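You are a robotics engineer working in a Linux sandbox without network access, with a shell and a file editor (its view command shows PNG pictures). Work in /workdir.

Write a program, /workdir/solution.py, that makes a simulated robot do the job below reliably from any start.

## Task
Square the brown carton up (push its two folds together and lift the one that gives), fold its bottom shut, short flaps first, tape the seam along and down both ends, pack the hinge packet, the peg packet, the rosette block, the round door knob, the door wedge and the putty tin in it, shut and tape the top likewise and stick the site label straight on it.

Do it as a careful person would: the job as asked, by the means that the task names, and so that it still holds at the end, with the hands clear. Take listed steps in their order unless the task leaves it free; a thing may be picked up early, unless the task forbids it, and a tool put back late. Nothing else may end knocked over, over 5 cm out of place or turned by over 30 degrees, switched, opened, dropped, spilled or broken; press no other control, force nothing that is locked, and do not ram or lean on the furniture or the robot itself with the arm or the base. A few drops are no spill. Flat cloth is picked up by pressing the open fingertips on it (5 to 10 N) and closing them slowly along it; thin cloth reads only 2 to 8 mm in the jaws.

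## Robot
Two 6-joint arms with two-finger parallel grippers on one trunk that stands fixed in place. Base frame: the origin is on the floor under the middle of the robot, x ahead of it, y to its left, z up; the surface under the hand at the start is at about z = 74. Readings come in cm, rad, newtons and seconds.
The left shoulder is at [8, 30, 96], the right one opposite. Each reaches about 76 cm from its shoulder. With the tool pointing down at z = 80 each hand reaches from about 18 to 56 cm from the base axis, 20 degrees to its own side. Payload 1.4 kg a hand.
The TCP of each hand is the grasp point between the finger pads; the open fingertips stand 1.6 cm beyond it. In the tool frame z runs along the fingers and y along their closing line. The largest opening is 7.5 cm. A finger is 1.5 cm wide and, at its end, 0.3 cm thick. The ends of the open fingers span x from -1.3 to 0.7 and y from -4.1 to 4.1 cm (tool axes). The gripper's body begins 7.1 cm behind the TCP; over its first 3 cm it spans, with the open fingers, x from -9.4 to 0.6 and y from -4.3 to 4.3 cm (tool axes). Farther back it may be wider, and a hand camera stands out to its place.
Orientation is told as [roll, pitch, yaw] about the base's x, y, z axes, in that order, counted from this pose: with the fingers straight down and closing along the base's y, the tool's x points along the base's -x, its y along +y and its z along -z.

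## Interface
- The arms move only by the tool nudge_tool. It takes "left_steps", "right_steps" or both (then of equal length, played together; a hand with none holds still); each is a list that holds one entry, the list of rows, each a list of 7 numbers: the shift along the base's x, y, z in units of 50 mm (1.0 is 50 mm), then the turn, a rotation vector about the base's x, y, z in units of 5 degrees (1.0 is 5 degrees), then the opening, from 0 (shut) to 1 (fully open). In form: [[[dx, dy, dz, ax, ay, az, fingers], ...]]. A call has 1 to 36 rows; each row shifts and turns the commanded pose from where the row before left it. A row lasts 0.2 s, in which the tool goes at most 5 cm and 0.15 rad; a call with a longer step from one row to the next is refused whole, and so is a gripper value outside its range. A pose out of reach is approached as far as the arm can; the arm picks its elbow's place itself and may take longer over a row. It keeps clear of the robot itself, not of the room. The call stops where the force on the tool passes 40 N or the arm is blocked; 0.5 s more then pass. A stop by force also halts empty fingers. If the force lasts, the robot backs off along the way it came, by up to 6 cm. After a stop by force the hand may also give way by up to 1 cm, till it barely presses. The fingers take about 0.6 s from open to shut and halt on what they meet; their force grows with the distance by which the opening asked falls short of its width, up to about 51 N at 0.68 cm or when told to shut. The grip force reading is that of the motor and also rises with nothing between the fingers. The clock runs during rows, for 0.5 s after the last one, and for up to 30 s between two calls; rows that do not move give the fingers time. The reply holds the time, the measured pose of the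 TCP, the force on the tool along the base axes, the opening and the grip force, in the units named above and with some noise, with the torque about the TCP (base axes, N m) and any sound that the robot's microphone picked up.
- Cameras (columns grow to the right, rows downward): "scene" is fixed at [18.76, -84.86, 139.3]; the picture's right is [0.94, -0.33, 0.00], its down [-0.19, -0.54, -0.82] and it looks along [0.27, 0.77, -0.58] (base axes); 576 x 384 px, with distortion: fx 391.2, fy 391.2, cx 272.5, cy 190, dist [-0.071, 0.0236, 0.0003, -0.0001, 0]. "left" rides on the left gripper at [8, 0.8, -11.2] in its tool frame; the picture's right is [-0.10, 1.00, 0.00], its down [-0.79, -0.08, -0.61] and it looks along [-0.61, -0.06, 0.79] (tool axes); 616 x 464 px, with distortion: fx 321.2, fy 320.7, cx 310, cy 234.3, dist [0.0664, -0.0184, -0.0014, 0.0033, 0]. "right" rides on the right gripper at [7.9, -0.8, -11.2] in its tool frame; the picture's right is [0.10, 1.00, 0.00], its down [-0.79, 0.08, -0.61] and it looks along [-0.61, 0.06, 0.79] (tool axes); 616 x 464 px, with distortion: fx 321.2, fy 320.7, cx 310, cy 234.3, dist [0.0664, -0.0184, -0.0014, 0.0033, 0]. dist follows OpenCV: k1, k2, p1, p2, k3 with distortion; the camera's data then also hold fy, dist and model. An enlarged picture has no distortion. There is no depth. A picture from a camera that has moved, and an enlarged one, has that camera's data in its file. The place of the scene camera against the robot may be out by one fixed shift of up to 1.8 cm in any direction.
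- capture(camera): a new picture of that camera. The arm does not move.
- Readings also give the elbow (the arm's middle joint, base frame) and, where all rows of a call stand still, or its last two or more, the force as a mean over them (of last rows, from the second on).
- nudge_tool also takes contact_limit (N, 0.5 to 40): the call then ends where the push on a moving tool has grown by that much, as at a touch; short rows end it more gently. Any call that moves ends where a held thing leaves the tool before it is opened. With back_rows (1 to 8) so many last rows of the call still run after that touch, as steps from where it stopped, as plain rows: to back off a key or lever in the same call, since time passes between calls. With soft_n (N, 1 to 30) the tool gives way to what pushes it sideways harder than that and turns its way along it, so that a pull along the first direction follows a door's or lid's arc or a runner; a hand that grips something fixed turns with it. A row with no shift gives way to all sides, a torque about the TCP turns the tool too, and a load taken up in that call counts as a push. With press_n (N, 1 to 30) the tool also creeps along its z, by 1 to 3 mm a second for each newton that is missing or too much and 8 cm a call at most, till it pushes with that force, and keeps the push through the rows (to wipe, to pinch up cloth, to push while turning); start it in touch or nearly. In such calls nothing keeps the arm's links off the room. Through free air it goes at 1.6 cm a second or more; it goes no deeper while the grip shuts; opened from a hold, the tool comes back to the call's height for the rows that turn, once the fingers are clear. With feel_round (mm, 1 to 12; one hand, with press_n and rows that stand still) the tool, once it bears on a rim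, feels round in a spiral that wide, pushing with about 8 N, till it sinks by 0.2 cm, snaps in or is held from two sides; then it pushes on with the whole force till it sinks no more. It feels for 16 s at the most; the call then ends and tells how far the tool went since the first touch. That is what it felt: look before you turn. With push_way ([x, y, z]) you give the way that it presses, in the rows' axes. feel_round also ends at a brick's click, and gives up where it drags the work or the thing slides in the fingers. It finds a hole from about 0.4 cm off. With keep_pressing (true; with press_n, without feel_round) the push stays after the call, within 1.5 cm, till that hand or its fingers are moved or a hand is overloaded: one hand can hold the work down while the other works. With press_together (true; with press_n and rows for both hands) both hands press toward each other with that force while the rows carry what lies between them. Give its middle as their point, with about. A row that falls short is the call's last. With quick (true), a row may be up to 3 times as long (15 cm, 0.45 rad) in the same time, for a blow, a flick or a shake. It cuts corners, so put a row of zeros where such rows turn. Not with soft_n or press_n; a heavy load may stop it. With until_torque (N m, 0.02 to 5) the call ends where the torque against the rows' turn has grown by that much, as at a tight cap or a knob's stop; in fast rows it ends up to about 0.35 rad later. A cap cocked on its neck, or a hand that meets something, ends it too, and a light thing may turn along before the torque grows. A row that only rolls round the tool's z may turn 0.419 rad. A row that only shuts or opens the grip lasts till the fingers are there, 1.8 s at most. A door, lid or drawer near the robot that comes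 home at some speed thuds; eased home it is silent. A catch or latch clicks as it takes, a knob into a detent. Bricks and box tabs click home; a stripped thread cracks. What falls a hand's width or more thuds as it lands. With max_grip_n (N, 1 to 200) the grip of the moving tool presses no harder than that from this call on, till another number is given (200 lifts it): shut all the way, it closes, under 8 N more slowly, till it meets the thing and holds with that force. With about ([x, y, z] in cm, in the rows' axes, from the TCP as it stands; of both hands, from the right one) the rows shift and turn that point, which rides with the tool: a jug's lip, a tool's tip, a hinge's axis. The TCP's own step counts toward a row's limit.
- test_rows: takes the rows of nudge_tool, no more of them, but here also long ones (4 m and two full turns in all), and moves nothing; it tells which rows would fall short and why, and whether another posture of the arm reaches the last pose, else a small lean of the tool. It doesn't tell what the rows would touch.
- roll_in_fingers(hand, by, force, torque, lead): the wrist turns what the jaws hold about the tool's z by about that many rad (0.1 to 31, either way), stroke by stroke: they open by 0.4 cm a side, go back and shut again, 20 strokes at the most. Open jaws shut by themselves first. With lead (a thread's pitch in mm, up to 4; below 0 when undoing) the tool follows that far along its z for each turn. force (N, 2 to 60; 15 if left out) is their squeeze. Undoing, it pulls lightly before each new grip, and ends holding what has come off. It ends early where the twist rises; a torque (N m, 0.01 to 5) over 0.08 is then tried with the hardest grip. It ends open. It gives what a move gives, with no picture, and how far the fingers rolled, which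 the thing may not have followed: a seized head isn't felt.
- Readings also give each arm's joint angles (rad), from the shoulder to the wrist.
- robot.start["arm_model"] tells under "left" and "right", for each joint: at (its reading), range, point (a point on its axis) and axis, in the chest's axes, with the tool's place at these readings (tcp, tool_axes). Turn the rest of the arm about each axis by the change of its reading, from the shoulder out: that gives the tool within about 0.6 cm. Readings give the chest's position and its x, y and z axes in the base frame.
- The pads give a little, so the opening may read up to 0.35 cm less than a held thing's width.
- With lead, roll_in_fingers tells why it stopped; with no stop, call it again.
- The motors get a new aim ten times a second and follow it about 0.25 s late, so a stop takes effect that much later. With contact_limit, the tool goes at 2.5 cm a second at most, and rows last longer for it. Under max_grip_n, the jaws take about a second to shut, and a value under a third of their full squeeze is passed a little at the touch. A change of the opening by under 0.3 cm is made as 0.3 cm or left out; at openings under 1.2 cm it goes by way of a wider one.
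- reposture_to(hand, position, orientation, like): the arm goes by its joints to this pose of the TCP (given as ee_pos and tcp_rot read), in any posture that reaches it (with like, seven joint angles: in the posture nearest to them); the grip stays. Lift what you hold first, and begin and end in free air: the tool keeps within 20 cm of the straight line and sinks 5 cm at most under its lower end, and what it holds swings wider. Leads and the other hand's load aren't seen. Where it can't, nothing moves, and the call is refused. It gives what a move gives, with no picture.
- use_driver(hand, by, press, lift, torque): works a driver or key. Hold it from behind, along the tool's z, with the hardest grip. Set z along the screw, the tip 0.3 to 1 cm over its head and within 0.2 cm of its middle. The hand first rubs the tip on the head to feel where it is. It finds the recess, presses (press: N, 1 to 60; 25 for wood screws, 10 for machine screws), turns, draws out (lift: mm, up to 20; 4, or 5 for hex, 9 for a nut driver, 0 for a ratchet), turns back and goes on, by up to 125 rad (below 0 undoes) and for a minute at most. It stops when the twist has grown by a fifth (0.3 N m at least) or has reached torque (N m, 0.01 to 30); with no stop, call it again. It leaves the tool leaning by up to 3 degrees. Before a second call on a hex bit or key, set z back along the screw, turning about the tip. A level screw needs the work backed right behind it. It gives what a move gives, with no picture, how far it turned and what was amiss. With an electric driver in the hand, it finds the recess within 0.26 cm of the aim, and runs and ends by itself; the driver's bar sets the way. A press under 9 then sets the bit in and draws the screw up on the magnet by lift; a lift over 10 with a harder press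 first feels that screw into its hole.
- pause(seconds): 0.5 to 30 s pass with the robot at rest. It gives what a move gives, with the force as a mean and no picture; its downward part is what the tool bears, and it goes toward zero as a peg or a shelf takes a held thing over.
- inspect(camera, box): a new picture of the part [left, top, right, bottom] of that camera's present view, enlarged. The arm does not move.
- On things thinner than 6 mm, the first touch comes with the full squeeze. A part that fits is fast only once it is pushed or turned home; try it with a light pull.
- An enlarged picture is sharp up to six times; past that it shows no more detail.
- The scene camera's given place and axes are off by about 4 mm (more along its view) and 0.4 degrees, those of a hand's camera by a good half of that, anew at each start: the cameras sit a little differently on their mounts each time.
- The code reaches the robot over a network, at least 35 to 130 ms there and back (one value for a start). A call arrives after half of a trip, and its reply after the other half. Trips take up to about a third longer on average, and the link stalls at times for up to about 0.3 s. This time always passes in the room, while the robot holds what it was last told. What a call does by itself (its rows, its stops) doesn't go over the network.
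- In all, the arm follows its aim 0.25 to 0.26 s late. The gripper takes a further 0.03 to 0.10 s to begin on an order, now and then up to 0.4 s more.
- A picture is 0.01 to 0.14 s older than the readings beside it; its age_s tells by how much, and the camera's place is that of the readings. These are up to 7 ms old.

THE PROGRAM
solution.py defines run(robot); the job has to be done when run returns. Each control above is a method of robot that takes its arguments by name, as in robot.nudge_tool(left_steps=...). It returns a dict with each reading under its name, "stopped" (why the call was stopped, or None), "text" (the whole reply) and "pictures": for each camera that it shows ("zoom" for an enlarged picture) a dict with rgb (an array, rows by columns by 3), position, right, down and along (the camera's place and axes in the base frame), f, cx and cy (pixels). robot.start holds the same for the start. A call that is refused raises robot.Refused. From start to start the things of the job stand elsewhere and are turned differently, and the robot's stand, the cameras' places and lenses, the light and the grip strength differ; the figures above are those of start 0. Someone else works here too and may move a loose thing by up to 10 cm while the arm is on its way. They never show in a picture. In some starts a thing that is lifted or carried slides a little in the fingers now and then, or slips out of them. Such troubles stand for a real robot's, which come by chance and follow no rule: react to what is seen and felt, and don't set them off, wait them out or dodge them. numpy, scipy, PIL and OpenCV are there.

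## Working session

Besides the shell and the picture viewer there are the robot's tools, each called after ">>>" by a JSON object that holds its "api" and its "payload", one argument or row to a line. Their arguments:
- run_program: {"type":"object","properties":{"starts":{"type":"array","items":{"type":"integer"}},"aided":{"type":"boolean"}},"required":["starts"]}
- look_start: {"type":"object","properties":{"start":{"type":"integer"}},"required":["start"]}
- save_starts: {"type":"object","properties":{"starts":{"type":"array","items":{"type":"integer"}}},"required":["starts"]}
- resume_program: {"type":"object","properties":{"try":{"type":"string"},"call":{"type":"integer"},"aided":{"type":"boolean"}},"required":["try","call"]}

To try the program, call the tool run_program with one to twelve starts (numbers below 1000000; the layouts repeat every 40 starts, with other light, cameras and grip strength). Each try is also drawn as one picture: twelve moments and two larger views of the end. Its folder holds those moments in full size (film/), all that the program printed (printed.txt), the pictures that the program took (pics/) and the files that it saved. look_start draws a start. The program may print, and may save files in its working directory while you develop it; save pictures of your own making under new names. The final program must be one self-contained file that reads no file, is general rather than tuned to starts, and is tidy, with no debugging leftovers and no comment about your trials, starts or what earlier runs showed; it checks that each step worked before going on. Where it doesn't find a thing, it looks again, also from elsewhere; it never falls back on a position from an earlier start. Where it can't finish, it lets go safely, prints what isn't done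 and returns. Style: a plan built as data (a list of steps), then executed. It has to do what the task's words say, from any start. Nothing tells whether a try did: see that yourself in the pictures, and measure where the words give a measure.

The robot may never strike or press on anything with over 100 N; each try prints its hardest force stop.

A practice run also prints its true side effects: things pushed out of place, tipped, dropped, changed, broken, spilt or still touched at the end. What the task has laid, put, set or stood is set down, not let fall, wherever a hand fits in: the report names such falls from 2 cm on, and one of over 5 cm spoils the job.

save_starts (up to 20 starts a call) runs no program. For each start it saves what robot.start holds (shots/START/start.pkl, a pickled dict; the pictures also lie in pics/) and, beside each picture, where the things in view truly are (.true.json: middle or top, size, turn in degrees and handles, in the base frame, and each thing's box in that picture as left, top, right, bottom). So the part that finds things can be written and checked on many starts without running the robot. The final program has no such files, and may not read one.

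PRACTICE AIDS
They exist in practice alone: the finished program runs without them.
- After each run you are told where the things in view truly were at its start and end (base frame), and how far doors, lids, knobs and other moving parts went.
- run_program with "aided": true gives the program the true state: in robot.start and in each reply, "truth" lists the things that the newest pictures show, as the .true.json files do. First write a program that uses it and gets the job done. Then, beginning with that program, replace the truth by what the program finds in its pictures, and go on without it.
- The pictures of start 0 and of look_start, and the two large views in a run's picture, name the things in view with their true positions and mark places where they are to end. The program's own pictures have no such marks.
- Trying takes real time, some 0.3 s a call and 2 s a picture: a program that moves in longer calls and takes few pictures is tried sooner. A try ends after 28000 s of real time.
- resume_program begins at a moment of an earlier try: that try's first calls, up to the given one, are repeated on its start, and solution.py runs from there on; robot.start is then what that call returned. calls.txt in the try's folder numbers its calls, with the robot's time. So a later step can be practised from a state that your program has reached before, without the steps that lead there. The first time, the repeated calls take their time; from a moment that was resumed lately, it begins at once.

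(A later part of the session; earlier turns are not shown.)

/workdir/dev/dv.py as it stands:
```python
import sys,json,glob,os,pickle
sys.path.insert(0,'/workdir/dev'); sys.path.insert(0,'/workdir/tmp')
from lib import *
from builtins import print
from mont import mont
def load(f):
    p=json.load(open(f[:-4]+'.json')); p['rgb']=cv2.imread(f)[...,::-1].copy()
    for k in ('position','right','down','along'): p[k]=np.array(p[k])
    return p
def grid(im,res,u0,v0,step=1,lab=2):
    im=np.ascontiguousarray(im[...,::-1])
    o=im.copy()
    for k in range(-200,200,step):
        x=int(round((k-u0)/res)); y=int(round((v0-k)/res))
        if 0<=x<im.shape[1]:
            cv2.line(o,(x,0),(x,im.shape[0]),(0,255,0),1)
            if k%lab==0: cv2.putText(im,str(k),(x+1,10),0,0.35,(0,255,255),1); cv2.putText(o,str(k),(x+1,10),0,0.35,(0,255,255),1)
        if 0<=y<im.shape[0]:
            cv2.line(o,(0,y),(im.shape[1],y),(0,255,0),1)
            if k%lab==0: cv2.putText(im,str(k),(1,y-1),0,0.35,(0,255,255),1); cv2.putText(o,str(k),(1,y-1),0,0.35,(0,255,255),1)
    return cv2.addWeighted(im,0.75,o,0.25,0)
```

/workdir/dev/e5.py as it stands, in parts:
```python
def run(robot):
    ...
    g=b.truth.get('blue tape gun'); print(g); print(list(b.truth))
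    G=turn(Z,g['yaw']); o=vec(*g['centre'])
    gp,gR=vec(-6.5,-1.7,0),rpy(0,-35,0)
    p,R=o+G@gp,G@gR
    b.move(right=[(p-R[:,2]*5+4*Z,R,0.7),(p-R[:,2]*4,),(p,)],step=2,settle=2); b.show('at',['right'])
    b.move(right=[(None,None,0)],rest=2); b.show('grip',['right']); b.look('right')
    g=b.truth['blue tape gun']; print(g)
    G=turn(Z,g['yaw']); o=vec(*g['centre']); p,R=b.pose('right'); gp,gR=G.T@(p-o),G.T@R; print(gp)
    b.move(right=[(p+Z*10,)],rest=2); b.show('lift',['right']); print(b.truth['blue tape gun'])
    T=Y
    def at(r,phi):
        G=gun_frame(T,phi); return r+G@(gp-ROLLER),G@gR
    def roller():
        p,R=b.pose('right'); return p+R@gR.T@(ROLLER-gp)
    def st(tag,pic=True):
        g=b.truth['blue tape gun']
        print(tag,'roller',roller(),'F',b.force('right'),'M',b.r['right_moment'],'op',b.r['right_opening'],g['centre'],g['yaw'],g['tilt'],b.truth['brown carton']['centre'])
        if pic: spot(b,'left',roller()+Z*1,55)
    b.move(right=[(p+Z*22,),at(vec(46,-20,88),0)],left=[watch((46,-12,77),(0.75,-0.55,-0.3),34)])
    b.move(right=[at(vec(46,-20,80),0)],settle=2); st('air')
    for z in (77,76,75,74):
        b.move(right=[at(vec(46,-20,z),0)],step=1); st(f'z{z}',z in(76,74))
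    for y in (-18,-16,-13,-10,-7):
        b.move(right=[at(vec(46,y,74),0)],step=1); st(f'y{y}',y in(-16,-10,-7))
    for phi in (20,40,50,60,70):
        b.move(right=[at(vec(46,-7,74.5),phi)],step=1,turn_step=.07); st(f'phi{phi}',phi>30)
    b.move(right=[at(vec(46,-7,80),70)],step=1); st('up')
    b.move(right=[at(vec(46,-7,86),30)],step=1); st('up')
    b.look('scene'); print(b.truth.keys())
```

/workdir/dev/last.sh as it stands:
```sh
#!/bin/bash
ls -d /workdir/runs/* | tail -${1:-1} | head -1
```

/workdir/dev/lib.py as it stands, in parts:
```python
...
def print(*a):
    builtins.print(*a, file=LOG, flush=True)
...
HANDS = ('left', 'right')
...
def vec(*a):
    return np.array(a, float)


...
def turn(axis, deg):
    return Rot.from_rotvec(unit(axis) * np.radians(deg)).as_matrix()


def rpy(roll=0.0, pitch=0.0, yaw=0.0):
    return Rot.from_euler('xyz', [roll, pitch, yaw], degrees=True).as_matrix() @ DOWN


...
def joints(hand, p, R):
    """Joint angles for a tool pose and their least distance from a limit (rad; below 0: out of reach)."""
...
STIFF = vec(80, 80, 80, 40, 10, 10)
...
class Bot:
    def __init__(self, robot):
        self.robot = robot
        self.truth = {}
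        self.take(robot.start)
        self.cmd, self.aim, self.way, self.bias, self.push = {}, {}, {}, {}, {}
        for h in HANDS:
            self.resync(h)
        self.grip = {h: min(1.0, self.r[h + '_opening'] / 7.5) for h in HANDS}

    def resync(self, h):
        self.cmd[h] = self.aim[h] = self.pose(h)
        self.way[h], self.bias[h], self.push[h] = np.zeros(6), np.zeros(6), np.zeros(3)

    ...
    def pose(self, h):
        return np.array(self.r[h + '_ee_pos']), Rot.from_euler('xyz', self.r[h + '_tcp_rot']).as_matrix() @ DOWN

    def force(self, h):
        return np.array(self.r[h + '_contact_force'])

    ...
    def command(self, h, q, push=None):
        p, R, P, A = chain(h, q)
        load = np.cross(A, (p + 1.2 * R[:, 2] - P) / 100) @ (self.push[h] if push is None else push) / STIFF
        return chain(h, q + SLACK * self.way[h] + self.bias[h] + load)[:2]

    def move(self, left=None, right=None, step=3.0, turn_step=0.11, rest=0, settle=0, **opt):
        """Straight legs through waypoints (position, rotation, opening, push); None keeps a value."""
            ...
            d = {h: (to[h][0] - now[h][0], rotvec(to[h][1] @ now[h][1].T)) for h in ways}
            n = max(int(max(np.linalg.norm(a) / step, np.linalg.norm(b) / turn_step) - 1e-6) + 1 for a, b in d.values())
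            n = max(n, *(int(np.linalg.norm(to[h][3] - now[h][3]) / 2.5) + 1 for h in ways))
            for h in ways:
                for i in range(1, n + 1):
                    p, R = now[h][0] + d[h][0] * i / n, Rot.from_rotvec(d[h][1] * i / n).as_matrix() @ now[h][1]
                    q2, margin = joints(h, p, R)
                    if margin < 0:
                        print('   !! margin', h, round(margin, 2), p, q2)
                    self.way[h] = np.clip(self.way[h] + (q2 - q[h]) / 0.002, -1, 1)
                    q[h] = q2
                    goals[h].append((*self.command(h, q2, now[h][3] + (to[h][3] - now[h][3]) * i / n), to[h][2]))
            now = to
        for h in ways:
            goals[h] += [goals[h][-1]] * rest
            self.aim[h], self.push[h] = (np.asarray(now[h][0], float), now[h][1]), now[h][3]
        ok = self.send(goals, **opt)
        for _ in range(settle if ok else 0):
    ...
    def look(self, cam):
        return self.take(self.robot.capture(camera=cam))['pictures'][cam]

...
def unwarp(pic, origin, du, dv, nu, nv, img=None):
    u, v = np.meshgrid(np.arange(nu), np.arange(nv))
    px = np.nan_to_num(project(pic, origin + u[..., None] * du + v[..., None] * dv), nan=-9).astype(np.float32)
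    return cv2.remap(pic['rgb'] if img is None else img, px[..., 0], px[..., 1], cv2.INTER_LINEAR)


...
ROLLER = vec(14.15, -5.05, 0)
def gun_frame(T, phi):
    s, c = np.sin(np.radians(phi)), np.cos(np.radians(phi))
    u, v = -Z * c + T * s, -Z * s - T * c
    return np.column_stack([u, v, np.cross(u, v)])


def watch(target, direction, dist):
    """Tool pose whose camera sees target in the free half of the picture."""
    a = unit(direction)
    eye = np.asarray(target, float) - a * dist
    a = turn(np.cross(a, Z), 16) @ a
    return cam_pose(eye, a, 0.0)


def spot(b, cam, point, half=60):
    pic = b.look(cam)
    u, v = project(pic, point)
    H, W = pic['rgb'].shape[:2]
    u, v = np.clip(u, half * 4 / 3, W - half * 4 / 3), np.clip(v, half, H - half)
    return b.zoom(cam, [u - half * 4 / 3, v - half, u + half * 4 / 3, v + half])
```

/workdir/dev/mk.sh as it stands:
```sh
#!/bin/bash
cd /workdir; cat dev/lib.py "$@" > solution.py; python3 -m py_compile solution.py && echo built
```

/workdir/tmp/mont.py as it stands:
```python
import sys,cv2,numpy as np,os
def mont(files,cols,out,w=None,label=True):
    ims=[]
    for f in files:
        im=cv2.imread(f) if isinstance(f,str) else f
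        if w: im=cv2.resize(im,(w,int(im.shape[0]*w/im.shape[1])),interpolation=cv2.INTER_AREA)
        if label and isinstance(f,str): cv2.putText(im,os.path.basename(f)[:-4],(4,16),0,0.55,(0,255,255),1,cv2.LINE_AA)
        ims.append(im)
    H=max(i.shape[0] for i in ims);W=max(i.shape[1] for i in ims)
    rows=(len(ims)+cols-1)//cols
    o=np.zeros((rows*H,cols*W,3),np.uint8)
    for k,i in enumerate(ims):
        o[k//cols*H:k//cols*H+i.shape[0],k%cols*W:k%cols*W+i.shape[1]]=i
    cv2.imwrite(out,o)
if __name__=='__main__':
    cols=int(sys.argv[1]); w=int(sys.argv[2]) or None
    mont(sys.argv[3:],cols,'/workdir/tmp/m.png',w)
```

```bash
cd /workdir
python3 - <<'E'
s=open('dev/lib.py').read()
s=s.replace("""                        print('   !! margin', h, round(margin, 2), p, q2)
""","""                        raise RuntimeError(f'margin {h} {margin:.2f} {p} {q2}')
""")
open('dev/lib.py','w').write(s)
s=open('dev/e5.py').read()
s=s.replace("T=Y","T=-X").replace("vec(46,-20,","vec(50,-18,").replace("watch((46,-12,77),(0.75,-0.55,-0.3),34)","watch((44,-18,77),(0.25,-0.9,-0.3),34)")
s=s.replace("for y in (-18,-16,-13,-10,-7):","for y in (48,46,43,40,37):").replace("vec(46,y,74)","vec(y,-18,74)").replace("y in(-16,-10,-7)","y in (46,40,37)").replace("vec(46,-7,","vec(37,-18,")
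open('dev/e5.py','w').write(s)
E
cat > tmp/k.py <<'E'
import sys; sys.path.insert(0,'/workdir/dev')
from dv import *
for beta in (20,35,45):
  gp,gR=vec(-6.5,-1.7,0),rpy(0,-beta,0)
  for x,z in ((50,76),(37,76),(45,94)):
    for phi in (-90,-60,-30,0,20,40,60):
        G=gun_frame(-X,phi); p,R=vec(x,-18,z)+G@(gp-ROLLER),G@gR
        q,m=joints('right',p,R); print(beta,x,z,phi,p,np.degrees(q).round(0),round(m,2))
E
cd tmp; python3 k.py | head -70
```

```text
20 50 76 -90 [ 29.35 -18.    79.35] [ -13.   79.  146. -135.    7.   90.] -0.81
20 50 76 -60 [ 33.79 -18.    89.23] [-11.  26. 146. -25.  12.  62.] 0.17
20 50 76 -30 [ 42.58 -18.    95.56] [ -8.  29. 111.  33.  17.  66.] 0.26
20 50 76 0 [ 53.35 -18.    96.65] [-6. 60. 53. 84. 21. 72.] 0.07
20 50 76 20 [ 60.21 -18.    94.26] [ -5.  84.  14. 115.  22.  77.] -1.13
20 50 76 40 [ 65.84 -18.    89.67] [ -5.  90.  14. 125.  23.  81.] -2.6
20 50 76 60 [ 69.56 -18.    83.42] [ -5.  97.  14. 134.  24.  84.] -3.75
20 37 76 -90 [ 16.35 -18.    79.35] [-30.  76. 141.  53.  10. -90.] 0.14
20 37 76 -60 [ 20.79 -18.    89.23] [-21.  17. 161.  21.  10.   9.] 0.14
20 37 76 -30 [ 29.58 -18.    95.56] [-13.  10. 139.  39.  17.  50.] 0.26
20 37 76 0 [ 40.35 -18.    96.65] [ -8.  32. 103.  67.  22.  66.] 0.34
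20 37 76 20 [ 47.21 -18.    94.26] [-7. 53. 74. 89. 23. 73.] -0.01
20 37 76 40 [ 52.84 -18.    89.67] [ -6.  90.  14. 126.  24.  79.] -0.67
20 37 76 60 [ 56.56 -18.    83.42] [ -6.  99.  14. 134.  25.  83.] -1.2
20 45 94 -90 [ 24.35 -18.    97.35] [-17.   8. 175. -93.   3.  90.] -0.09
20 45 94 -60 [ 28.79 -18.   107.23] [-13. -16. 134.  39.  11.  51.] 0.15
20 45 94 -30 [ 37.58 -18.   113.56] [-9.  8. 95. 74. 17. 61.] 0.25
20 45 94 0 [ 48.35 -18.   114.65] [ -7.  48.  33. 117.  21.  70.] -0.51
20 45 94 20 [ 55.21 -18.   112.26] [ -6.  65.  14. 134.  23.  76.] -1.14
20 45 94 40 [ 60.84 -18.   107.67] [ -5.  74.  14. 142.  24.  80.] -2.13
20 45 94 60 [ 64.56 -18.   101.42] [ -5.  82.  14. 150.  24.  84.] -2.78
35 50 76 -90 [ 29.35 -18.    79.35] [ -13.   88.  151. -149.   22.   90.] -1.06
35 50 76 -60 [ 33.79 -18.    89.23] [-10.  18. 159. -47.  26.  78.] 0.27
35 50 76 -30 [ 42.58 -18.    95.56] [ -7.  18. 119.  23.  32.  78.] 0.52
35 50 76 0 [ 53.35 -18.    96.65] [-5. 54. 54. 79. 35. 81.] 0.15
35 50 76 20 [ 60.21 -18.    94.26] [ -4.  80.  14. 112.  37.  83.] -1.38
35 50 76 40 [ 65.84 -18.    89.67] [ -4.  87.  14. 123.  37.  85.] -3.08
35 50 76 60 [ 69.56 -18.    83.42] [ -3.  95.  14. 134.  38.  87.] -4.4
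35 37 76 -90 [ 16.35 -18.    79.35] [-43.  82. 148.  41.   8. -90.] 0.1
35 37 76 -60 [ 20.79 -18.    89.23] [-23. -11. 180. -15.  18.  51.] -0.1
35 37 76 -30 [ 29.58 -18.    95.56] [-11.  -8. 146.  28.  31.  70.] 0.5
35 37 76 0 [ 40.35 -18.    96.65] [ -7.  24. 104.  62.  36.  78.] 0.45
35 37 76 20 [ 47.21 -18.    94.26] [-5. 51. 68. 89. 37. 81.] -0.01
35 37 76 40 [ 52.84 -18.    89.67] [ -5.  86.  14. 125.  38.  84.] -0.64
35 37 76 60 [ 56.56 -18.    83.42] [ -4.  96.  14. 133.  39.  87.] -1.82
35 45 94 -90 [ 24.35 -18.    97.35] [-18.   1. 185. -97.  17.  90.] -0.19
35 45 94 -60 [ 28.79 -18.   107.23] [-13. -33. 143.  24.  24.  74.] 0.39
35 45 94 -30 [ 37.58 -18.   113.56] [-8. -1. 97. 65. 32. 76.] 0.4
35 45 94 0 [ 48.35 -18.   114.65] [ -6.  52.  14. 122.  35.  80.] -0.59
35 45 94 20 [ 55.21 -18.   112.26] [ -5.  62.  14. 131.  37.  83.] -1.65
35 45 94 40 [ 60.84 -18.   107.67] [ -4.  71.  14. 139.  38.  85.] -2.79
35 45 94 60 [ 64.56 -18.   101.42] [ -4.  80.  14. 148.  38.  87.] -3.56
45 50 76 -90 [ 29.35 -18.    79.35] [ -11.   95.  154. -159.   34.   90.] -1.24
45 50 76 -60 [ 33.79 -18.    89.23] [ -8.  11. 166. -52.  38.  84.] 0.16
45 50 76 -30 [ 42.58 -18.    95.56] [ -5.  11. 121.  22.  43.  83.] 0.6
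45 50 76 0 [ 53.35 -18.    96.65] [-3. 52. 52. 80. 45. 85.] 0.13
45 50 76 20 [ 60.21 -18.    94.26] [ -3.  77.  14. 112.  46.  86.] -1.59
45 50 76 40 [ 65.84 -18.    89.67] [ -3.  85.  14. 123.  47.  87.] -3.4
45 50 76 60 [ 69.56 -18.    83.42] [ -2.  94.  14. 134.  47.  88.] -4.82
45 37 76 -90 [ 16.35 -18.    79.35] [-59.  87. 151.  32.  14. -90.] 0.21
45 37 76 -60 [ 20.79 -18.    89.23] [-21. -48. 187.  -0.  28.  67.] -0.21
45 37 76 -30 [ 29.58 -18.    95.56] [ -8. -17. 148.  28.  41.  79.] 0.47
45 37 76 0 [ 40.35 -18.    96.65] [ -5.  20. 102.  62.  45.  83.] 0.45
45 37 76 20 [ 47.21 -18.    94.26] [-4. 50. 62. 91. 46. 85.] -0.05
45 37 76 40 [ 52.84 -18.    89.67] [ -3.  84.  14. 124.  47.  87.] -0.83
45 37 76 60 [ 56.56 -18.    83.42] [ -3.  94.  14. 133.  47.  88.] -2.23
45 45 94 -90 [ 24.35 -18.    97.35] [-16. -11. 192. -91.  29.  90.] -0.29
45 45 94 -60 [ 28.79 -18.   107.23] [-11. -42. 145.  24.  36.  81.] 0.52
45 45 94 -30 [ 37.58 -18.   113.56] [-6. -5. 96. 64. 42. 82.] 0.41
45 45 94 0 [ 48.35 -18.   114.65] [ -4.  50.  14. 120.  45.  85.] -0.57
45 45 94 20 [ 55.21 -18.   112.26] [ -3.  60.  14. 130.  46.  86.] -2.0
45 45 94 40 [ 60.84 -18.   107.67] [ -3.  69.  14. 139.  47.  87.] -3.22
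45 45 94 60 [ 64.56 -18.   101.42] [ -2.  79.  14. 148.  47.  88.] -4.04
```

```bash
cd /workdir; cat > tmp/k.py <<'E'
import sys; sys.path.insert(0,'/workdir/dev')
from dv import *
gp,gR=vec(-6.5,-1.7,0),rpy(0,-35,0)
for az in (0,20,40,60,80):
    T=turn(Z,az)@X
    for s in (-7,7):
        print(az,s,[round(float(joints('right',vec(43,-14,76)+s*T+gun_frame(T,phi)@(gp-ROLLER),gun_frame(T,phi)@gR)[1]),2) for phi in (-30,0,20,40,60,80)])
E
cd tmp; python3 k.py | head -70
```

```text
0 -7 [-0.96, -0.43, -0.2, -0.08, -0.05, -0.15]
0 7 [-3.22, -0.89, -0.34, -0.07, -0.03, -0.24]
20 -7 [-0.85, -0.05, 0.19, 0.36, 0.46, 0.38]
20 7 [-2.61, -0.39, 0.22, 0.44, 0.28, 0.12]
40 -7 [-0.19, 0.47, 0.51, 0.11, -0.03, 0.14]
40 7 [-1.57, 0.3, 0.54, 0.47, 0.25, -0.69]
60 -7 [0.11, -0.07, -0.17, -0.27, -2.73, -2.7]
60 7 [-0.33, 0.12, 0.09, 0.11, -0.6, -1.13]
80 -7 [-0.63, -0.72, -0.71, -0.63, -0.41, -0.61]
80 7 [-0.29, -0.38, -0.36, -0.26, -0.53, -0.96]
```

```bash
cd /workdir; python3 - <<'E'
s=open('dev/e5.py').read()
s=s[:s.index("    T=-X")]
s+='''    T=turn(Z,33)@X
    def at(s,z,phi):
        G=gun_frame(T,phi); return vec(43,-14,z)+s*T+G@(gp-ROLLER),G@gR
    def roller():
        p,R=b.pose('right'); return p+R@gR.T@(ROLLER-gp)
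    def st(tag,pic=True):
        g=b.truth['blue tape gun']
        print(tag,'roller',roller(),'F',b.force('right'),'M',b.r['right_moment'],'op',b.r['right_opening'],g['centre'],g['yaw'],g['tilt'],b.truth['brown carton']['centre'])
        if pic: spot(b,'left',roller()+Z*1,55)
    b.move(right=[(p+Z*18,),at(-7,88,25)],left=[watch((43,-14,77),(-0.25,-0.9,-0.25),36)])
    b.move(right=[at(-7,80,25)],settle=2); st('air')
    for z in (77,76,75,74):
        b.move(right=[at(-7,z,25)],step=1); st(f'z{z}',z in(76,74))
    for s in (-5,-3,0,3,6):
        b.move(right=[at(s,74,25)],step=1); st(f's{s}',s in(-3,3,6))
    for phi in (40,50,60,68):
        b.move(right=[at(6,74.5,phi)],step=1,turn_step=.07); st(f'phi{phi}')
    b.move(right=[at(6,80,65)],step=1); st('up')
    b.move(right=[at(6,86,40)],step=1); st('up')
    b.look('scene'); print(list(b.truth)[-6:])
'''
open('dev/e5.py','w').write(s)
E
cat > tmp/k.py <<'E'
import sys; sys.path.insert(0,'/workdir/dev')
from dv import *
for d in ((-0.25,-0.9,-0.25),(0,-0.9,-.25),(.2,-.9,-.25)):
    p,R=watch((43,-14,77),d,36); print(p,joints('left',p,R))
E
cd tmp; python3 k.py; cd ..; dev/mk.sh dev/e5.py
```

```text
[48.62  6.25 86.01] (array([ 0.29,  0.9 ,  1.13,  1.09,  0.64, -1.54]), np.float64(0.44846540534191703))
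[43.    6.93 86.2 ] (array([ 0.33,  0.49,  1.85,  0.41,  0.72, -1.06]), np.float64(0.6778967658877398))
[38.45  6.49 86.07] (array([ 0.41,  0.26,  2.24, -0.02,  0.87, -0.69]), np.float64(0.8118451174541179))
built
```

>>> {"api": "run_program", "payload": {
  "starts": [0],
  "aided": true
}}

```text
start 0: the program ran to its end; ended at 45 s after 54 calls; force stops 0; side effects: site tape gun is still touched; picture: runs/020_start0/film.png
truly, at the start (base frame, cm): brown carton middle [43.5, 4.0, 74.2], turned -90.0 degrees; hinge packet middle [35.1, 28.1, 75.4], turned -179.0 degrees; brown carton inside top [39.0, 4.0, 82.8], turned -90.0 degrees; peg packet middle [32.9, 41.0, 75.7], turned -21.0 degrees; rosette block middle [62.6, 12.4, 75.2], turned -23.0 degrees; round door knob middle [46.6, 30.4, 75.9], turned 103.0 degrees; door wedge middle [59.4, 23.2, 75.5], turned -88.0 degrees; putty tin middle [63.4, 35.5, 75.7], turned -34.0 degrees; site label middle [42.0, -50.0, 81.5], turned -90.0 degrees; brown carton back bottom flap middle [34.1, -13.0, 75.2], turned to 0.0 degrees (shut 90.0, open 0.0); brown carton front bottom flap middle [34.1, 4.0, 74.2], turned to 0.0 degrees (shut 90.0, open 0.0); brown carton left bottom flap middle [34.5, 7.5, 74.9], turned to 0.0 degrees (shut 90.0, open 0.0); brown carton right bottom flap middle [34.5, -16.5, 74.5], turned to -0.0 degrees (shut 90.0, open 0.0); brown carton back wall middle [43.5, -13.0, 75.2], turned to 178.0 degrees (shut 90.0, open 0.0); brown carton left wall middle [43.5, 7.5, 74.9], turned to 2.0 degrees (shut 90.0, open 0.0); brown carton right wall middle [43.5, -16.5, 74.5], turned to 2.0 degrees (shut 90.0, open 0.0)
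truly, at the end (base frame, cm): brown carton inside top [39.1, 4.0, 82.8], turned -90.0 degrees; rosette block middle [62.6, 12.4, 75.2], turned -23.0 degrees; round door knob middle [46.6, 30.4, 75.9], turned 103.0 degrees; door wedge middle [59.4, 23.2, 75.5], turned -88.0 degrees; putty tin middle [63.4, 35.5, 75.7], turned -34.0 degrees; site label middle [42.0, -50.0, 81.5], turned -90.0 degrees; blue tape gun middle [35.0, -18.5, 88.5], turned 56.0 degrees; brown carton left top flap middle [52.5, 7.5, 74.9], turned to 0.0 degrees (shut 90.0, open 0.0); brown carton left wall middle [43.5, 7.5, 74.9], turned to 2.0 degrees (shut 90.0, open 0.0); brown carton front top flap middle [52.9, 4.0, 74.2], turned to 0.0 degrees (shut 90.0, open 0.0); brown carton left bottom flap middle [34.5, 7.5, 74.9], turned to 0.0 degrees (shut 90.0, open 0.0); brown carton front bottom flap middle [34.1, 4.0, 74.2], turned to -0.0 degrees (shut 90.0, open 0.0); brown carton right bottom flap middle [34.5, -16.5, 74.5], turned to 0.0 degrees (shut 90.0, open 0.0); brown carton back bottom flap middle [34.1, -13.0, 75.1], turned to 0.3 degrees (shut 90.0, open 0.0); brown carton right wall middle [43.5, -16.5, 74.5], turned to 2.0 degrees (shut 90.0, open 0.0); brown carton back wall middle [43.5, -13.0, 75.2], turned to 178.0 degrees (shut 90.0, open 0.0)
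truly, parts that move: brown carton back bottom flap turns from 90 (shut) to 0 (open) degrees: 0 at the start, 0 to 0.4 on the way, 0.3 at the end; brown carton front bottom flap turns from 90 (shut) to 0 (open) degrees: 0 at the start, 0 to 0 on the way, -0 at the end; brown carton left bottom flap turns from 90 (shut) to 0 (open) degrees: 0 at the start, 0 to 0 on the way, 0 at the end; brown carton right bottom flap turns from 90 (shut) to 0 (open) degrees: -0 at the start, -0 to -0 on the way, 0 at the end; brown carton back wall turns from 90 (shut) to 0 (open) degrees: 178 at the start, 178 to 178 on the way, 178 at the end; brown carton left wall turns from 90 (shut) to 0 (open) degrees: 2 at the start, 2 to 2 on the way, 2 at the end; brown carton right wall turns from 90 (shut) to 0 (open) degrees: 2 at the start, 2 to 2 on the way, 2 at the end; brown carton back top flap turns from 90 (shut) to 0 (open) degrees: 0 at the start, 0 to 0 on the way, 0 at the end
```

```bash
cd /workdir; d=$(dev/last.sh); cat $d/log.txt | cut -c1-230 | tail -22; tail -3 $d/printed.txt; python3 tmp/mont.py 4 400 $d/pics/*zoom.png
```

```text
[lift] t=11.6 r p=[ 38.33 -37.63  86.11] dp=[-1.68  0.27 -1.16] dR=[0.8 4.  0. ] F=[ 0.1  0.8 -6.2] op=2.18 gf=51.1 
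{'name': 'blue tape gun', 'centre': [44.0, -34.8, 85.2], 'size': [30.7, 12.5, 5.8], 'yaw': 6.0, 'tilt': 7, 'foot_top_z': [80.4, 90.0], 'handles': [[34.9, -37.5, 86.0]]}
air roller [ 37.12 -17.72  79.89] F [-1.4  3.  -4.8] M [0.07, 0.12, 0.02] op 2.18 [28.5, -23.8, 90.2] 35.0 89 [43.5, 4.0, 74.2]
z77 roller [ 37.52 -17.88  77.23] F [-1.4  0.5 -1.2] M [0.06, 0.0, -0.05] op 2.18 [28.9, -23.9, 87.6] 32.0 91 [43.5, 4.0, 74.2]
z76 roller [ 38.56 -17.8   77.28] F [-1.  -0.1  0.7] M [0.18, -0.14, 0.01] op 2.18 [29.5, -23.9, 87.3] 28.0 92 [43.5, 4.0, 74.2]
z75 roller [ 39.52 -17.55  77.35] F [ 0.5 -0.1  2. ] M [0.25, -0.23, 0.0] op 2.18 [30.1, -23.8, 87.0] 26.0 94 [43.5, 4.0, 74.2]
z74 roller [ 40.4  -17.35  77.35] F [-0.8  0.   4.1] M [0.32, -0.39, 0.0] op 2.18 [30.6, -23.7, 86.6] 24.0 95 [43.5, 4.0, 74.2]
s-5 roller [ 42.23 -16.29  77.53] F [-1.  -2.3  1.4] M [0.18, -0.4, -0.05] op 2.18 [32.3, -22.5, 86.5] 25.0 94 [43.5, 4.0, 74.2]
s-3 roller [ 43.97 -15.26  77.57] F [-2.5 -3.8  1.7] M [0.24, -0.36, -0.01] op 2.18 [34.0, -21.4, 86.6] 25.0 94 [43.5, 4.0, 74.2]
s0 roller [ 46.41 -13.94  77.7 ] F [-1.4 -1.7  1. ] M [0.19, -0.35, -0.05] op 2.18 [36.4, -20.0, 86.6] 25.0 94 [43.5, 4.0, 74.2]
s3 roller [ 48.91 -12.63  77.79] F [-2.2 -3.9  1.2] M [0.25, -0.36, -0.05] op 2.18 [38.9, -18.5, 86.7] 24.0 94 [43.5, 4.0, 74.2]
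s6 roller [ 51.47 -11.12  77.91] F [-2.7 -2.8  1.6] M [0.25, -0.32, -0.03] op 2.18 [41.5, -17.0, 86.7] 24.0 94 [43.5, 4.0, 74.2]
phi40 roller [ 50.12 -11.36  78.23] F [ 0.6  1.5 -0.7] M [0.25, -0.06, 0.02] op 2.18 [38.8, -18.6, 83.9] 28.0 94 [43.5, 4.0, 74.2]
phi50 roller [ 50.19 -12.06  80.57] F [-3.   0.7 10.7] M [0.65, 0.25, 0.28] op 2.18 [37.8, -19.4, 83.7] 26.0 98 [43.5, 4.0, 74.2]
   !! right hand out of reach, approached as far as the arm can: row 2 (row 2: the arm would meet the robot's body; short by 0.3 cm and 0.017 rad) || stopped: None
phi60 roller [ 50.28 -12.47  81.8 ] F [-4.2  0.1 11.5] M [0.64, 0.1, 0.29] op 2.18 [37.5, -19.9, 83.4] 25.0 99 [43.5, 4.0, 74.2]
   !! right hand out of reach, approached as far as the arm can: row 1 (row 1: the arm would meet the robot's body; short by 1.7 cm and 0.035 rad) || stopped: None
phi68 roller [ 50.24 -12.61  82.01] F [-2.8 -0.9  9.2] M [0.48, -0.25, 0.03] op 2.18 [37.4, -20.0, 83.3] 25.0 98 [43.5, 4.0, 74.2]
   !! right hand out of reach, approached as far as the arm can: row 1 (row 1: the arm would meet the robot's body; short by 0.7 cm and 0.07 rad) || stopped: None
up roller [ 50.25 -12.59  82.05] F [-2.  -1.7  9.1] M [0.39, -0.29, 0.03] op 2.18 [37.4, -20.0, 83.3] 25.0 98 [43.5, 4.0, 74.2]
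up roller [ 44.1  -10.6   79.51] F [-0.1  0.3 -6.1] M [-0.06, -0.05, -0.02] op 2.18 [35.3, -18.3, 88.6] 55.0 81 [43.5, 4.0, 74.2]
['blue tape gun', 'label feeder', 'brown carton back top flap', 'brown carton right top flap', 'brown carton left top flap', 'brown carton front top flap']
```

View /workdir/tmp/m.png

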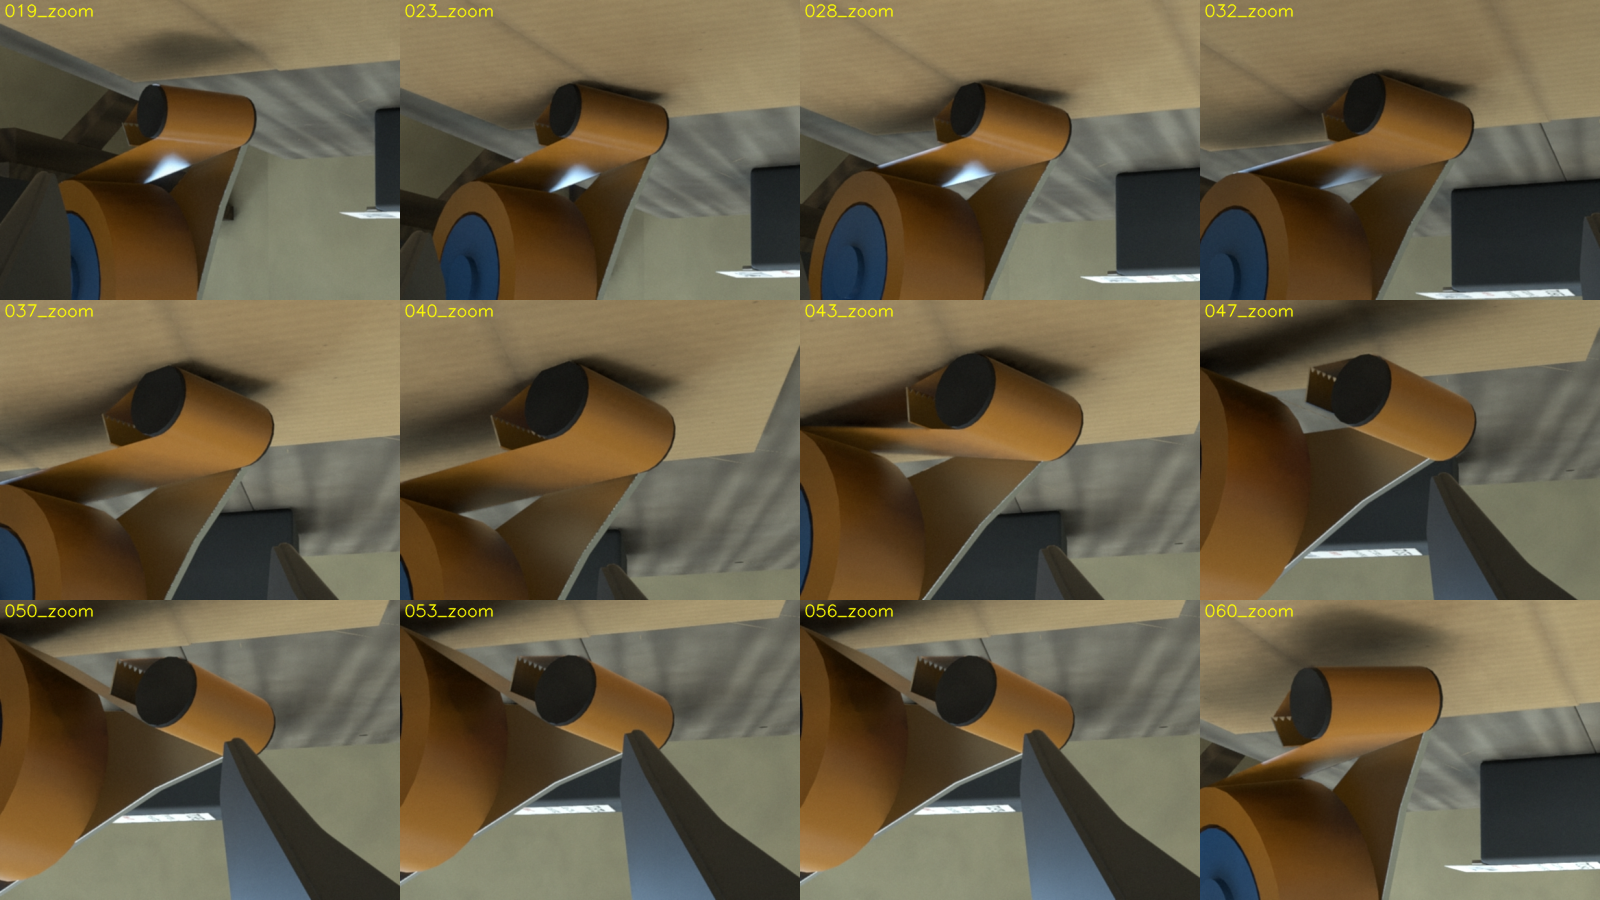

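```bash
cd /workdir; cat > tmp/a.py <<'E'
import sys; sys.path.insert(0,'/workdir/dev')
from dv import *
p=load('/workdir/runs/020_start0/pics/002_right.png')
G=turn(Z,5); o=vec(45.9,-35.3,79.3); res=0.04
im=unwarp(p,o+G@vec(-18,9,0),G@X*res,-G@Y*res,int(36/res),int(18/res))
cv2.imwrite('/workdir/tmp/a.png',np.vstack([grid(im,res,-18,9),cv2.resize(cv2.imread('/workdir/runs/020_start0/pics/033_left.png') if os.path.exists('/workdir/runs/020_start0/pics/033_left.png') else cv2.imread(sorted(glob.glob('/workdir/runs/020_start0/pics/*_left.png'))[4]),(900,678))[::-1,::-1]]))
E
cd tmp; python3 a.py; ls ../runs/0{03,04,05,06,07,08}*/pics/*zoom.png | wc -l; ls ../runs/0{03,04,05,06,07,08}*/pics/*zoom.png | sed 's#../runs/##' | tr '\n' ' '
```

```text
20
003_start0/pics/001_zoom.png 003_start0/pics/002_zoom.png 003_start0/pics/003_zoom.png 003_start0/pics/004_zoom.png 003_start0/pics/005_zoom.png 003_start0/pics/006_zoom.png 003_start0/pics/007_zoom.png 004_start0/pics/003_zoom.png 005_start0/pics/003_zoom.png 005_start0/pics/006_zoom.png 005_start0/pics/012_zoom.png 006_start0/pics/008_zoom.png 008_start0/pics/002_zoom.png 008_start0/pics/004_zoom.png 008_start0/pics/007_zoom.png 008_start0/pics/009_zoom.png 008_start0/pics/013_zoom.png 008_start0/pics/015_zoom.png 008_start0/pics/017_zoom.png 008_start0/pics/020_zoom.png ls: cannot access '../runs/007*/pics/*zoom.png': No such file or directory
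ls: cannot access '../runs/007*/pics/*zoom.png': No such file or directory
```

View /workdir/tmp/a.png

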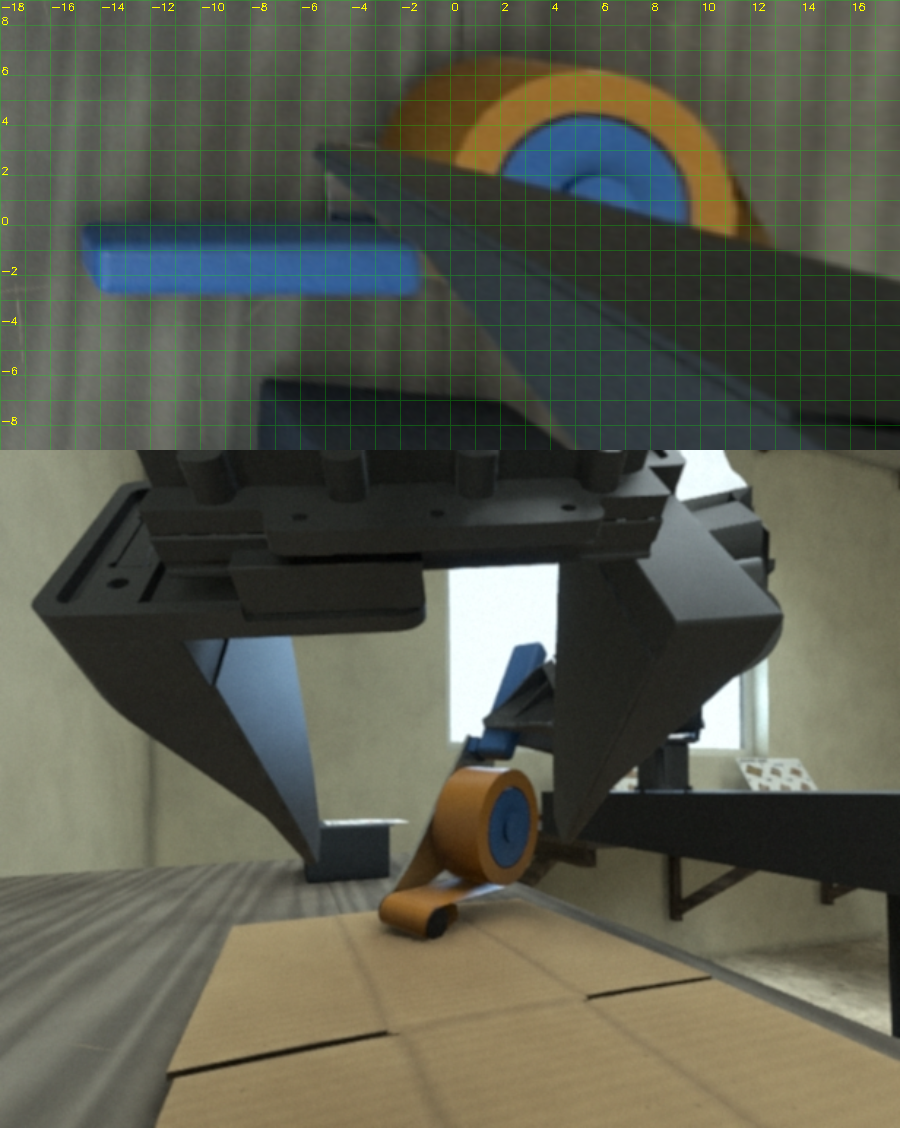

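```bash
cd /workdir; python3 tmp/mont.py 4 400 runs/008_start0/pics/*zoom.png; python3 - <<'E'
import json
t=json.load(open('/workdir/shots/0/pics/000_scene.true.json')) if __import__('os').path.exists('/workdir/shots/0/pics/000_scene.true.json') else None
print(str(t)[:200] if t else __import__('os').listdir('/workdir/shots/0'))
E
```

```text
{'time_s': 0.0, 'things': [{'name': 'brown carton', 'centre': [43.5, 4.0, 74.2], 'size': [24.0, 10.1, 0.4], 'yaw': -90.0, 'tilt': 0, 'foot_top_z': [74.0, 74.3]}, {'name': 'hinge packet', 'centre': [35
```

View /workdir/tmp/m.png

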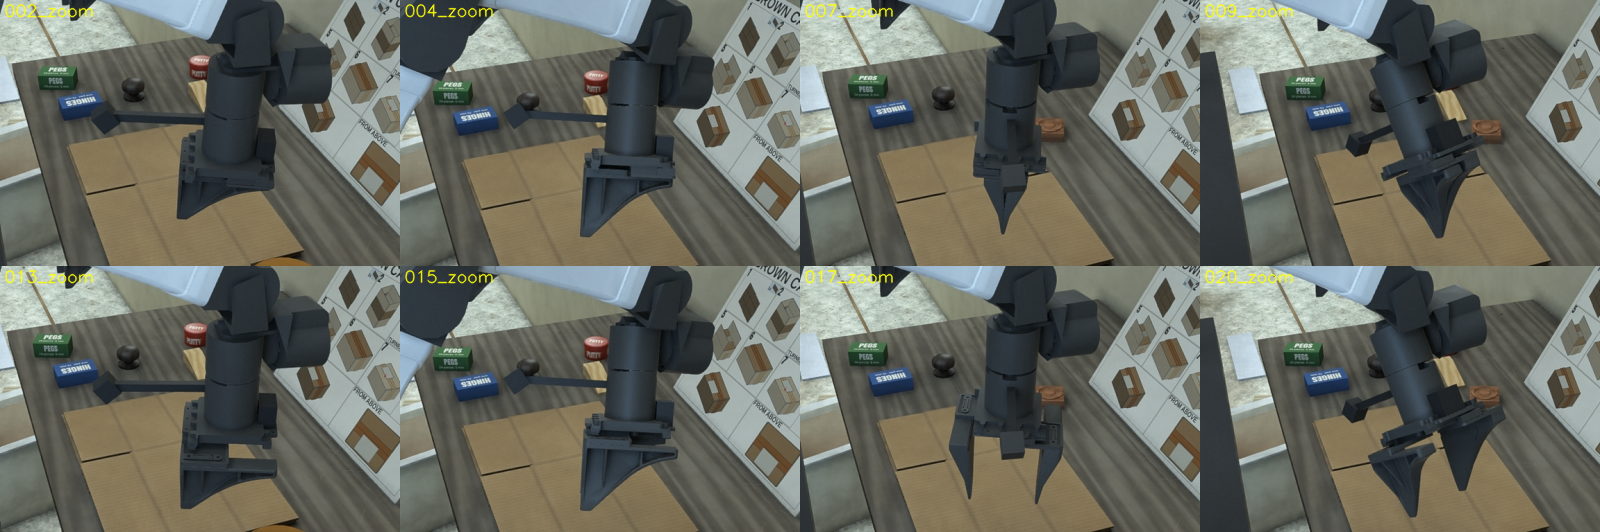

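```bash
cd /workdir; python3 tmp/mont.py 3 530 runs/004_start0/pics/*zoom.png runs/005_start0/pics/*zoom.png runs/006_start0/pics/*zoom.png runs/003_start0/pics/002_zoom.png
```

```text
(no output)
```

View /workdir/tmp/m.png

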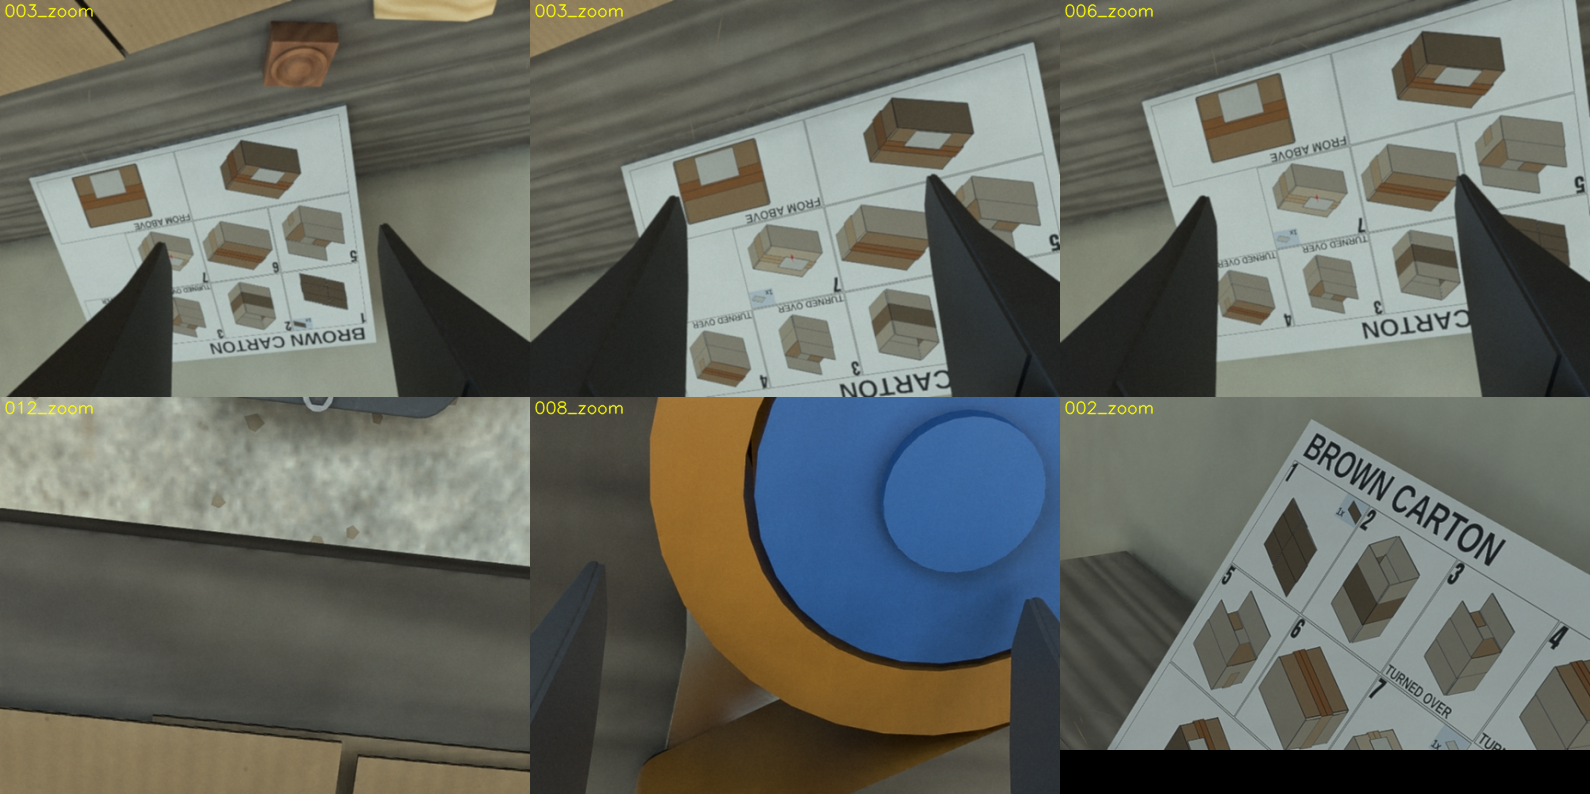

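```bash
cd /workdir; python3 - <<'E'
s=open('dev/lib.py').read()
s=s.replace("""        load = np.cross(A, (p + 1.2 * R[:, 2] - P) / 100) @ (self.push[h] if push is None else push) / STIFF
""","""        lever = lambda point: np.cross(A, (p + R @ point - P) / 100)
        load = (lever(self.point[h]) @ (self.push[h] if push is None else push) + lever(self.load[h][1])[:, 2] * self.load[h][0]) / STIFF
""")
s=s.replace("""        for h in HANDS:
            self.resync(h)
        self.grip""","""        self.point = {h: vec(0, 0, 1.2) for h in HANDS}
        self.load = {h: (0.0, np.zeros(3)) for h in HANDS}
        for h in HANDS:
            self.resync(h)
        self.grip""")
open('dev/lib.py','w').write(s)
s=open('dev/e5.py').read()
s=s.replace("""    b.move(right=[(p+Z*10,)],rest=2)""","""    b.load['right']=(3.5,gR.T@(vec(1,0,0)-gp)); b.point['right']=gR.T@(ROLLER-gp)
    b.move(right=[(p+Z*10,)],rest=2)""")
s=s[:s.index("    b.move(right=[(p+Z*18,)")]
s+='''    b.move(right=[(p+Z*18,),at(-8,88,10)],left=[watch((43,-14,77),(-0.1,-0.9,-0.4),36)])
    b.move(right=[at(-8,80,10)],settle=2); st('air')
    b.move(right=[at(-8,77,10)],step=1); st('77',0)
    for s,F in ((-8,4),(-5,4),(-5,9),(-2,9),(-2,15),(1,15),(1,22),(4,22)):
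        b.move(right=[(*at(s,76.8,10),None,-F*Z)],step=.7); st(f's{s} F{F}',s in (-2,1,4))
    b.move(right=[(*at(4,76.8,10),None,-0*Z),at(4,81,10)],step=1); st('up')
    b.look('scene')
'''
open('dev/e5.py','w').write(s)
E
dev/mk.sh dev/e5.py
```

```text
built
```

>>> {"api": "run_program", "payload": {
  "starts": [0],
  "aided": true
}}

```text
start 0: the program crashed; ended at 11 s after 8 calls; force stops 0; side effects: site tape gun is still touched; picture: runs/021_start0/film.png
truly, at the start (base frame, cm): brown carton middle [43.5, 4.0, 74.2], turned -90.0 degrees; hinge packet middle [35.1, 28.1, 75.4], turned -179.0 degrees; brown carton inside top [39.0, 4.0, 82.8], turned -90.0 degrees; peg packet middle [32.9, 41.0, 75.7], turned -21.0 degrees; rosette block middle [62.6, 12.4, 75.2], turned -23.0 degrees; round door knob middle [46.6, 30.4, 75.9], turned 103.0 degrees; door wedge middle [59.4, 23.2, 75.5], turned -88.0 degrees; putty tin middle [63.4, 35.5, 75.7], turned -34.0 degrees; site label middle [42.0, -50.0, 81.5], turned -90.0 degrees; brown carton back bottom flap middle [34.1, -13.0, 75.2], turned to 0.0 degrees (shut 90.0, open 0.0); brown carton front bottom flap middle [34.1, 4.0, 74.2], turned to 0.0 degrees (shut 90.0, open 0.0); brown carton left bottom flap middle [34.5, 7.5, 74.9], turned to 0.0 degrees (shut 90.0, open 0.0); brown carton right bottom flap middle [34.5, -16.5, 74.5], turned to -0.0 degrees (shut 90.0, open 0.0); brown carton back wall middle [43.5, -13.0, 75.2], turned to 178.0 degrees (shut 90.0, open 0.0); brown carton left wall middle [43.5, 7.5, 74.9], turned to 2.0 degrees (shut 90.0, open 0.0); brown carton right wall middle [43.5, -16.5, 74.5], turned to 2.0 degrees (shut 90.0, open 0.0)
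truly, at the end (base frame, cm): brown carton middle [43.5, 4.0, 74.2], turned -90.0 degrees; hinge packet middle [35.1, 28.1, 75.4], turned -179.0 degrees; brown carton inside top [39.0, 4.0, 82.8], turned -90.0 degrees; peg packet middle [32.9, 41.0, 75.7], turned -21.0 degrees; rosette block middle [62.6, 12.4, 75.2], turned -23.0 degrees; round door knob middle [46.6, 30.4, 75.9], turned 103.0 degrees; door wedge middle [59.4, 23.2, 75.5], turned -88.0 degrees; putty tin middle [63.4, 35.5, 75.7], turned -34.0 degrees; site label middle [42.0, -50.0, 81.5], turned -90.0 degrees; blue tape gun middle [44.9, -34.8, 86.1], turned 6.0 degrees; label feeder middle [44.6, -50.0, 77.7], turned -90.0 degrees; brown carton right bottom flap middle [34.5, -16.5, 74.5], turned to -0.0 degrees (shut 90.0, open 0.0); brown carton right wall middle [43.5, -16.5, 74.5], turned to 2.0 degrees (shut 90.0, open 0.0); brown carton back bottom flap middle [34.1, -13.0, 75.2], turned to 0.0 degrees (shut 90.0, open 0.0); brown carton back wall middle [43.5, -13.0, 75.2], turned to 178.0 degrees (shut 90.0, open 0.0); brown carton right top flap middle [52.5, -16.5, 74.5], turned to -0.0 degrees (shut 90.0, open 0.0)
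truly, parts that move: brown carton back bottom flap turns from 90 (shut) to 0 (open) degrees: 0 at the start, 0 to 0 on the way, 0 at the end; brown carton front bottom flap turns from 90 (shut) to 0 (open) degrees: 0 at the start, 0 to 0 on the way, 0 at the end; brown carton left bottom flap turns from 90 (shut) to 0 (open) degrees: 0 at the start, 0 to 0 on the way, 0 at the end; brown carton right bottom flap turns from 90 (shut) to 0 (open) degrees: -0 at the start, -0 to -0 on the way, -0 at the end; brown carton back wall turns from 90 (shut) to 0 (open) degrees: 178 at the start, 178 to 178 on the way, 178 at the end; brown carton left wall turns from 90 (shut) to 0 (open) degrees: 2 at the start, 2 to 2 on the way, 2 at the end; brown carton right wall turns from 90 (shut) to 0 (open) degrees: 2 at the start, 2 to 2 on the way, 2 at the end; brown carton back top flap turns from 90 (shut) to 0 (open) degrees: 0 at the start, 0 to 0 on the way, 0 at the end
Traceback (most recent call last):
  File "solution.py", line 341, in run
    b.move(right=[(p+Z*18,),at(-8,88,10)],left=[watch((43,-14,77),(-0.1,-0.9,-0.4),36)])
    ~~~~~~^^^^^^^^^^^^^^^^^^^^^^^^^^^^^^^^^^^^^^^^^^^^^^^^^^^^^^^^^^^^^^^^^^^^^^^^^^^^^^
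  File "solution.py", line 154, in move
    raise RuntimeError(f'margin {h} {margin:.2f} {p} {q2}')
RuntimeError: margin right -0.03 [ 31.43 -22.43 107.18] [ 0.89  0.05  1.81  1.56  2.45 -0.94]
```

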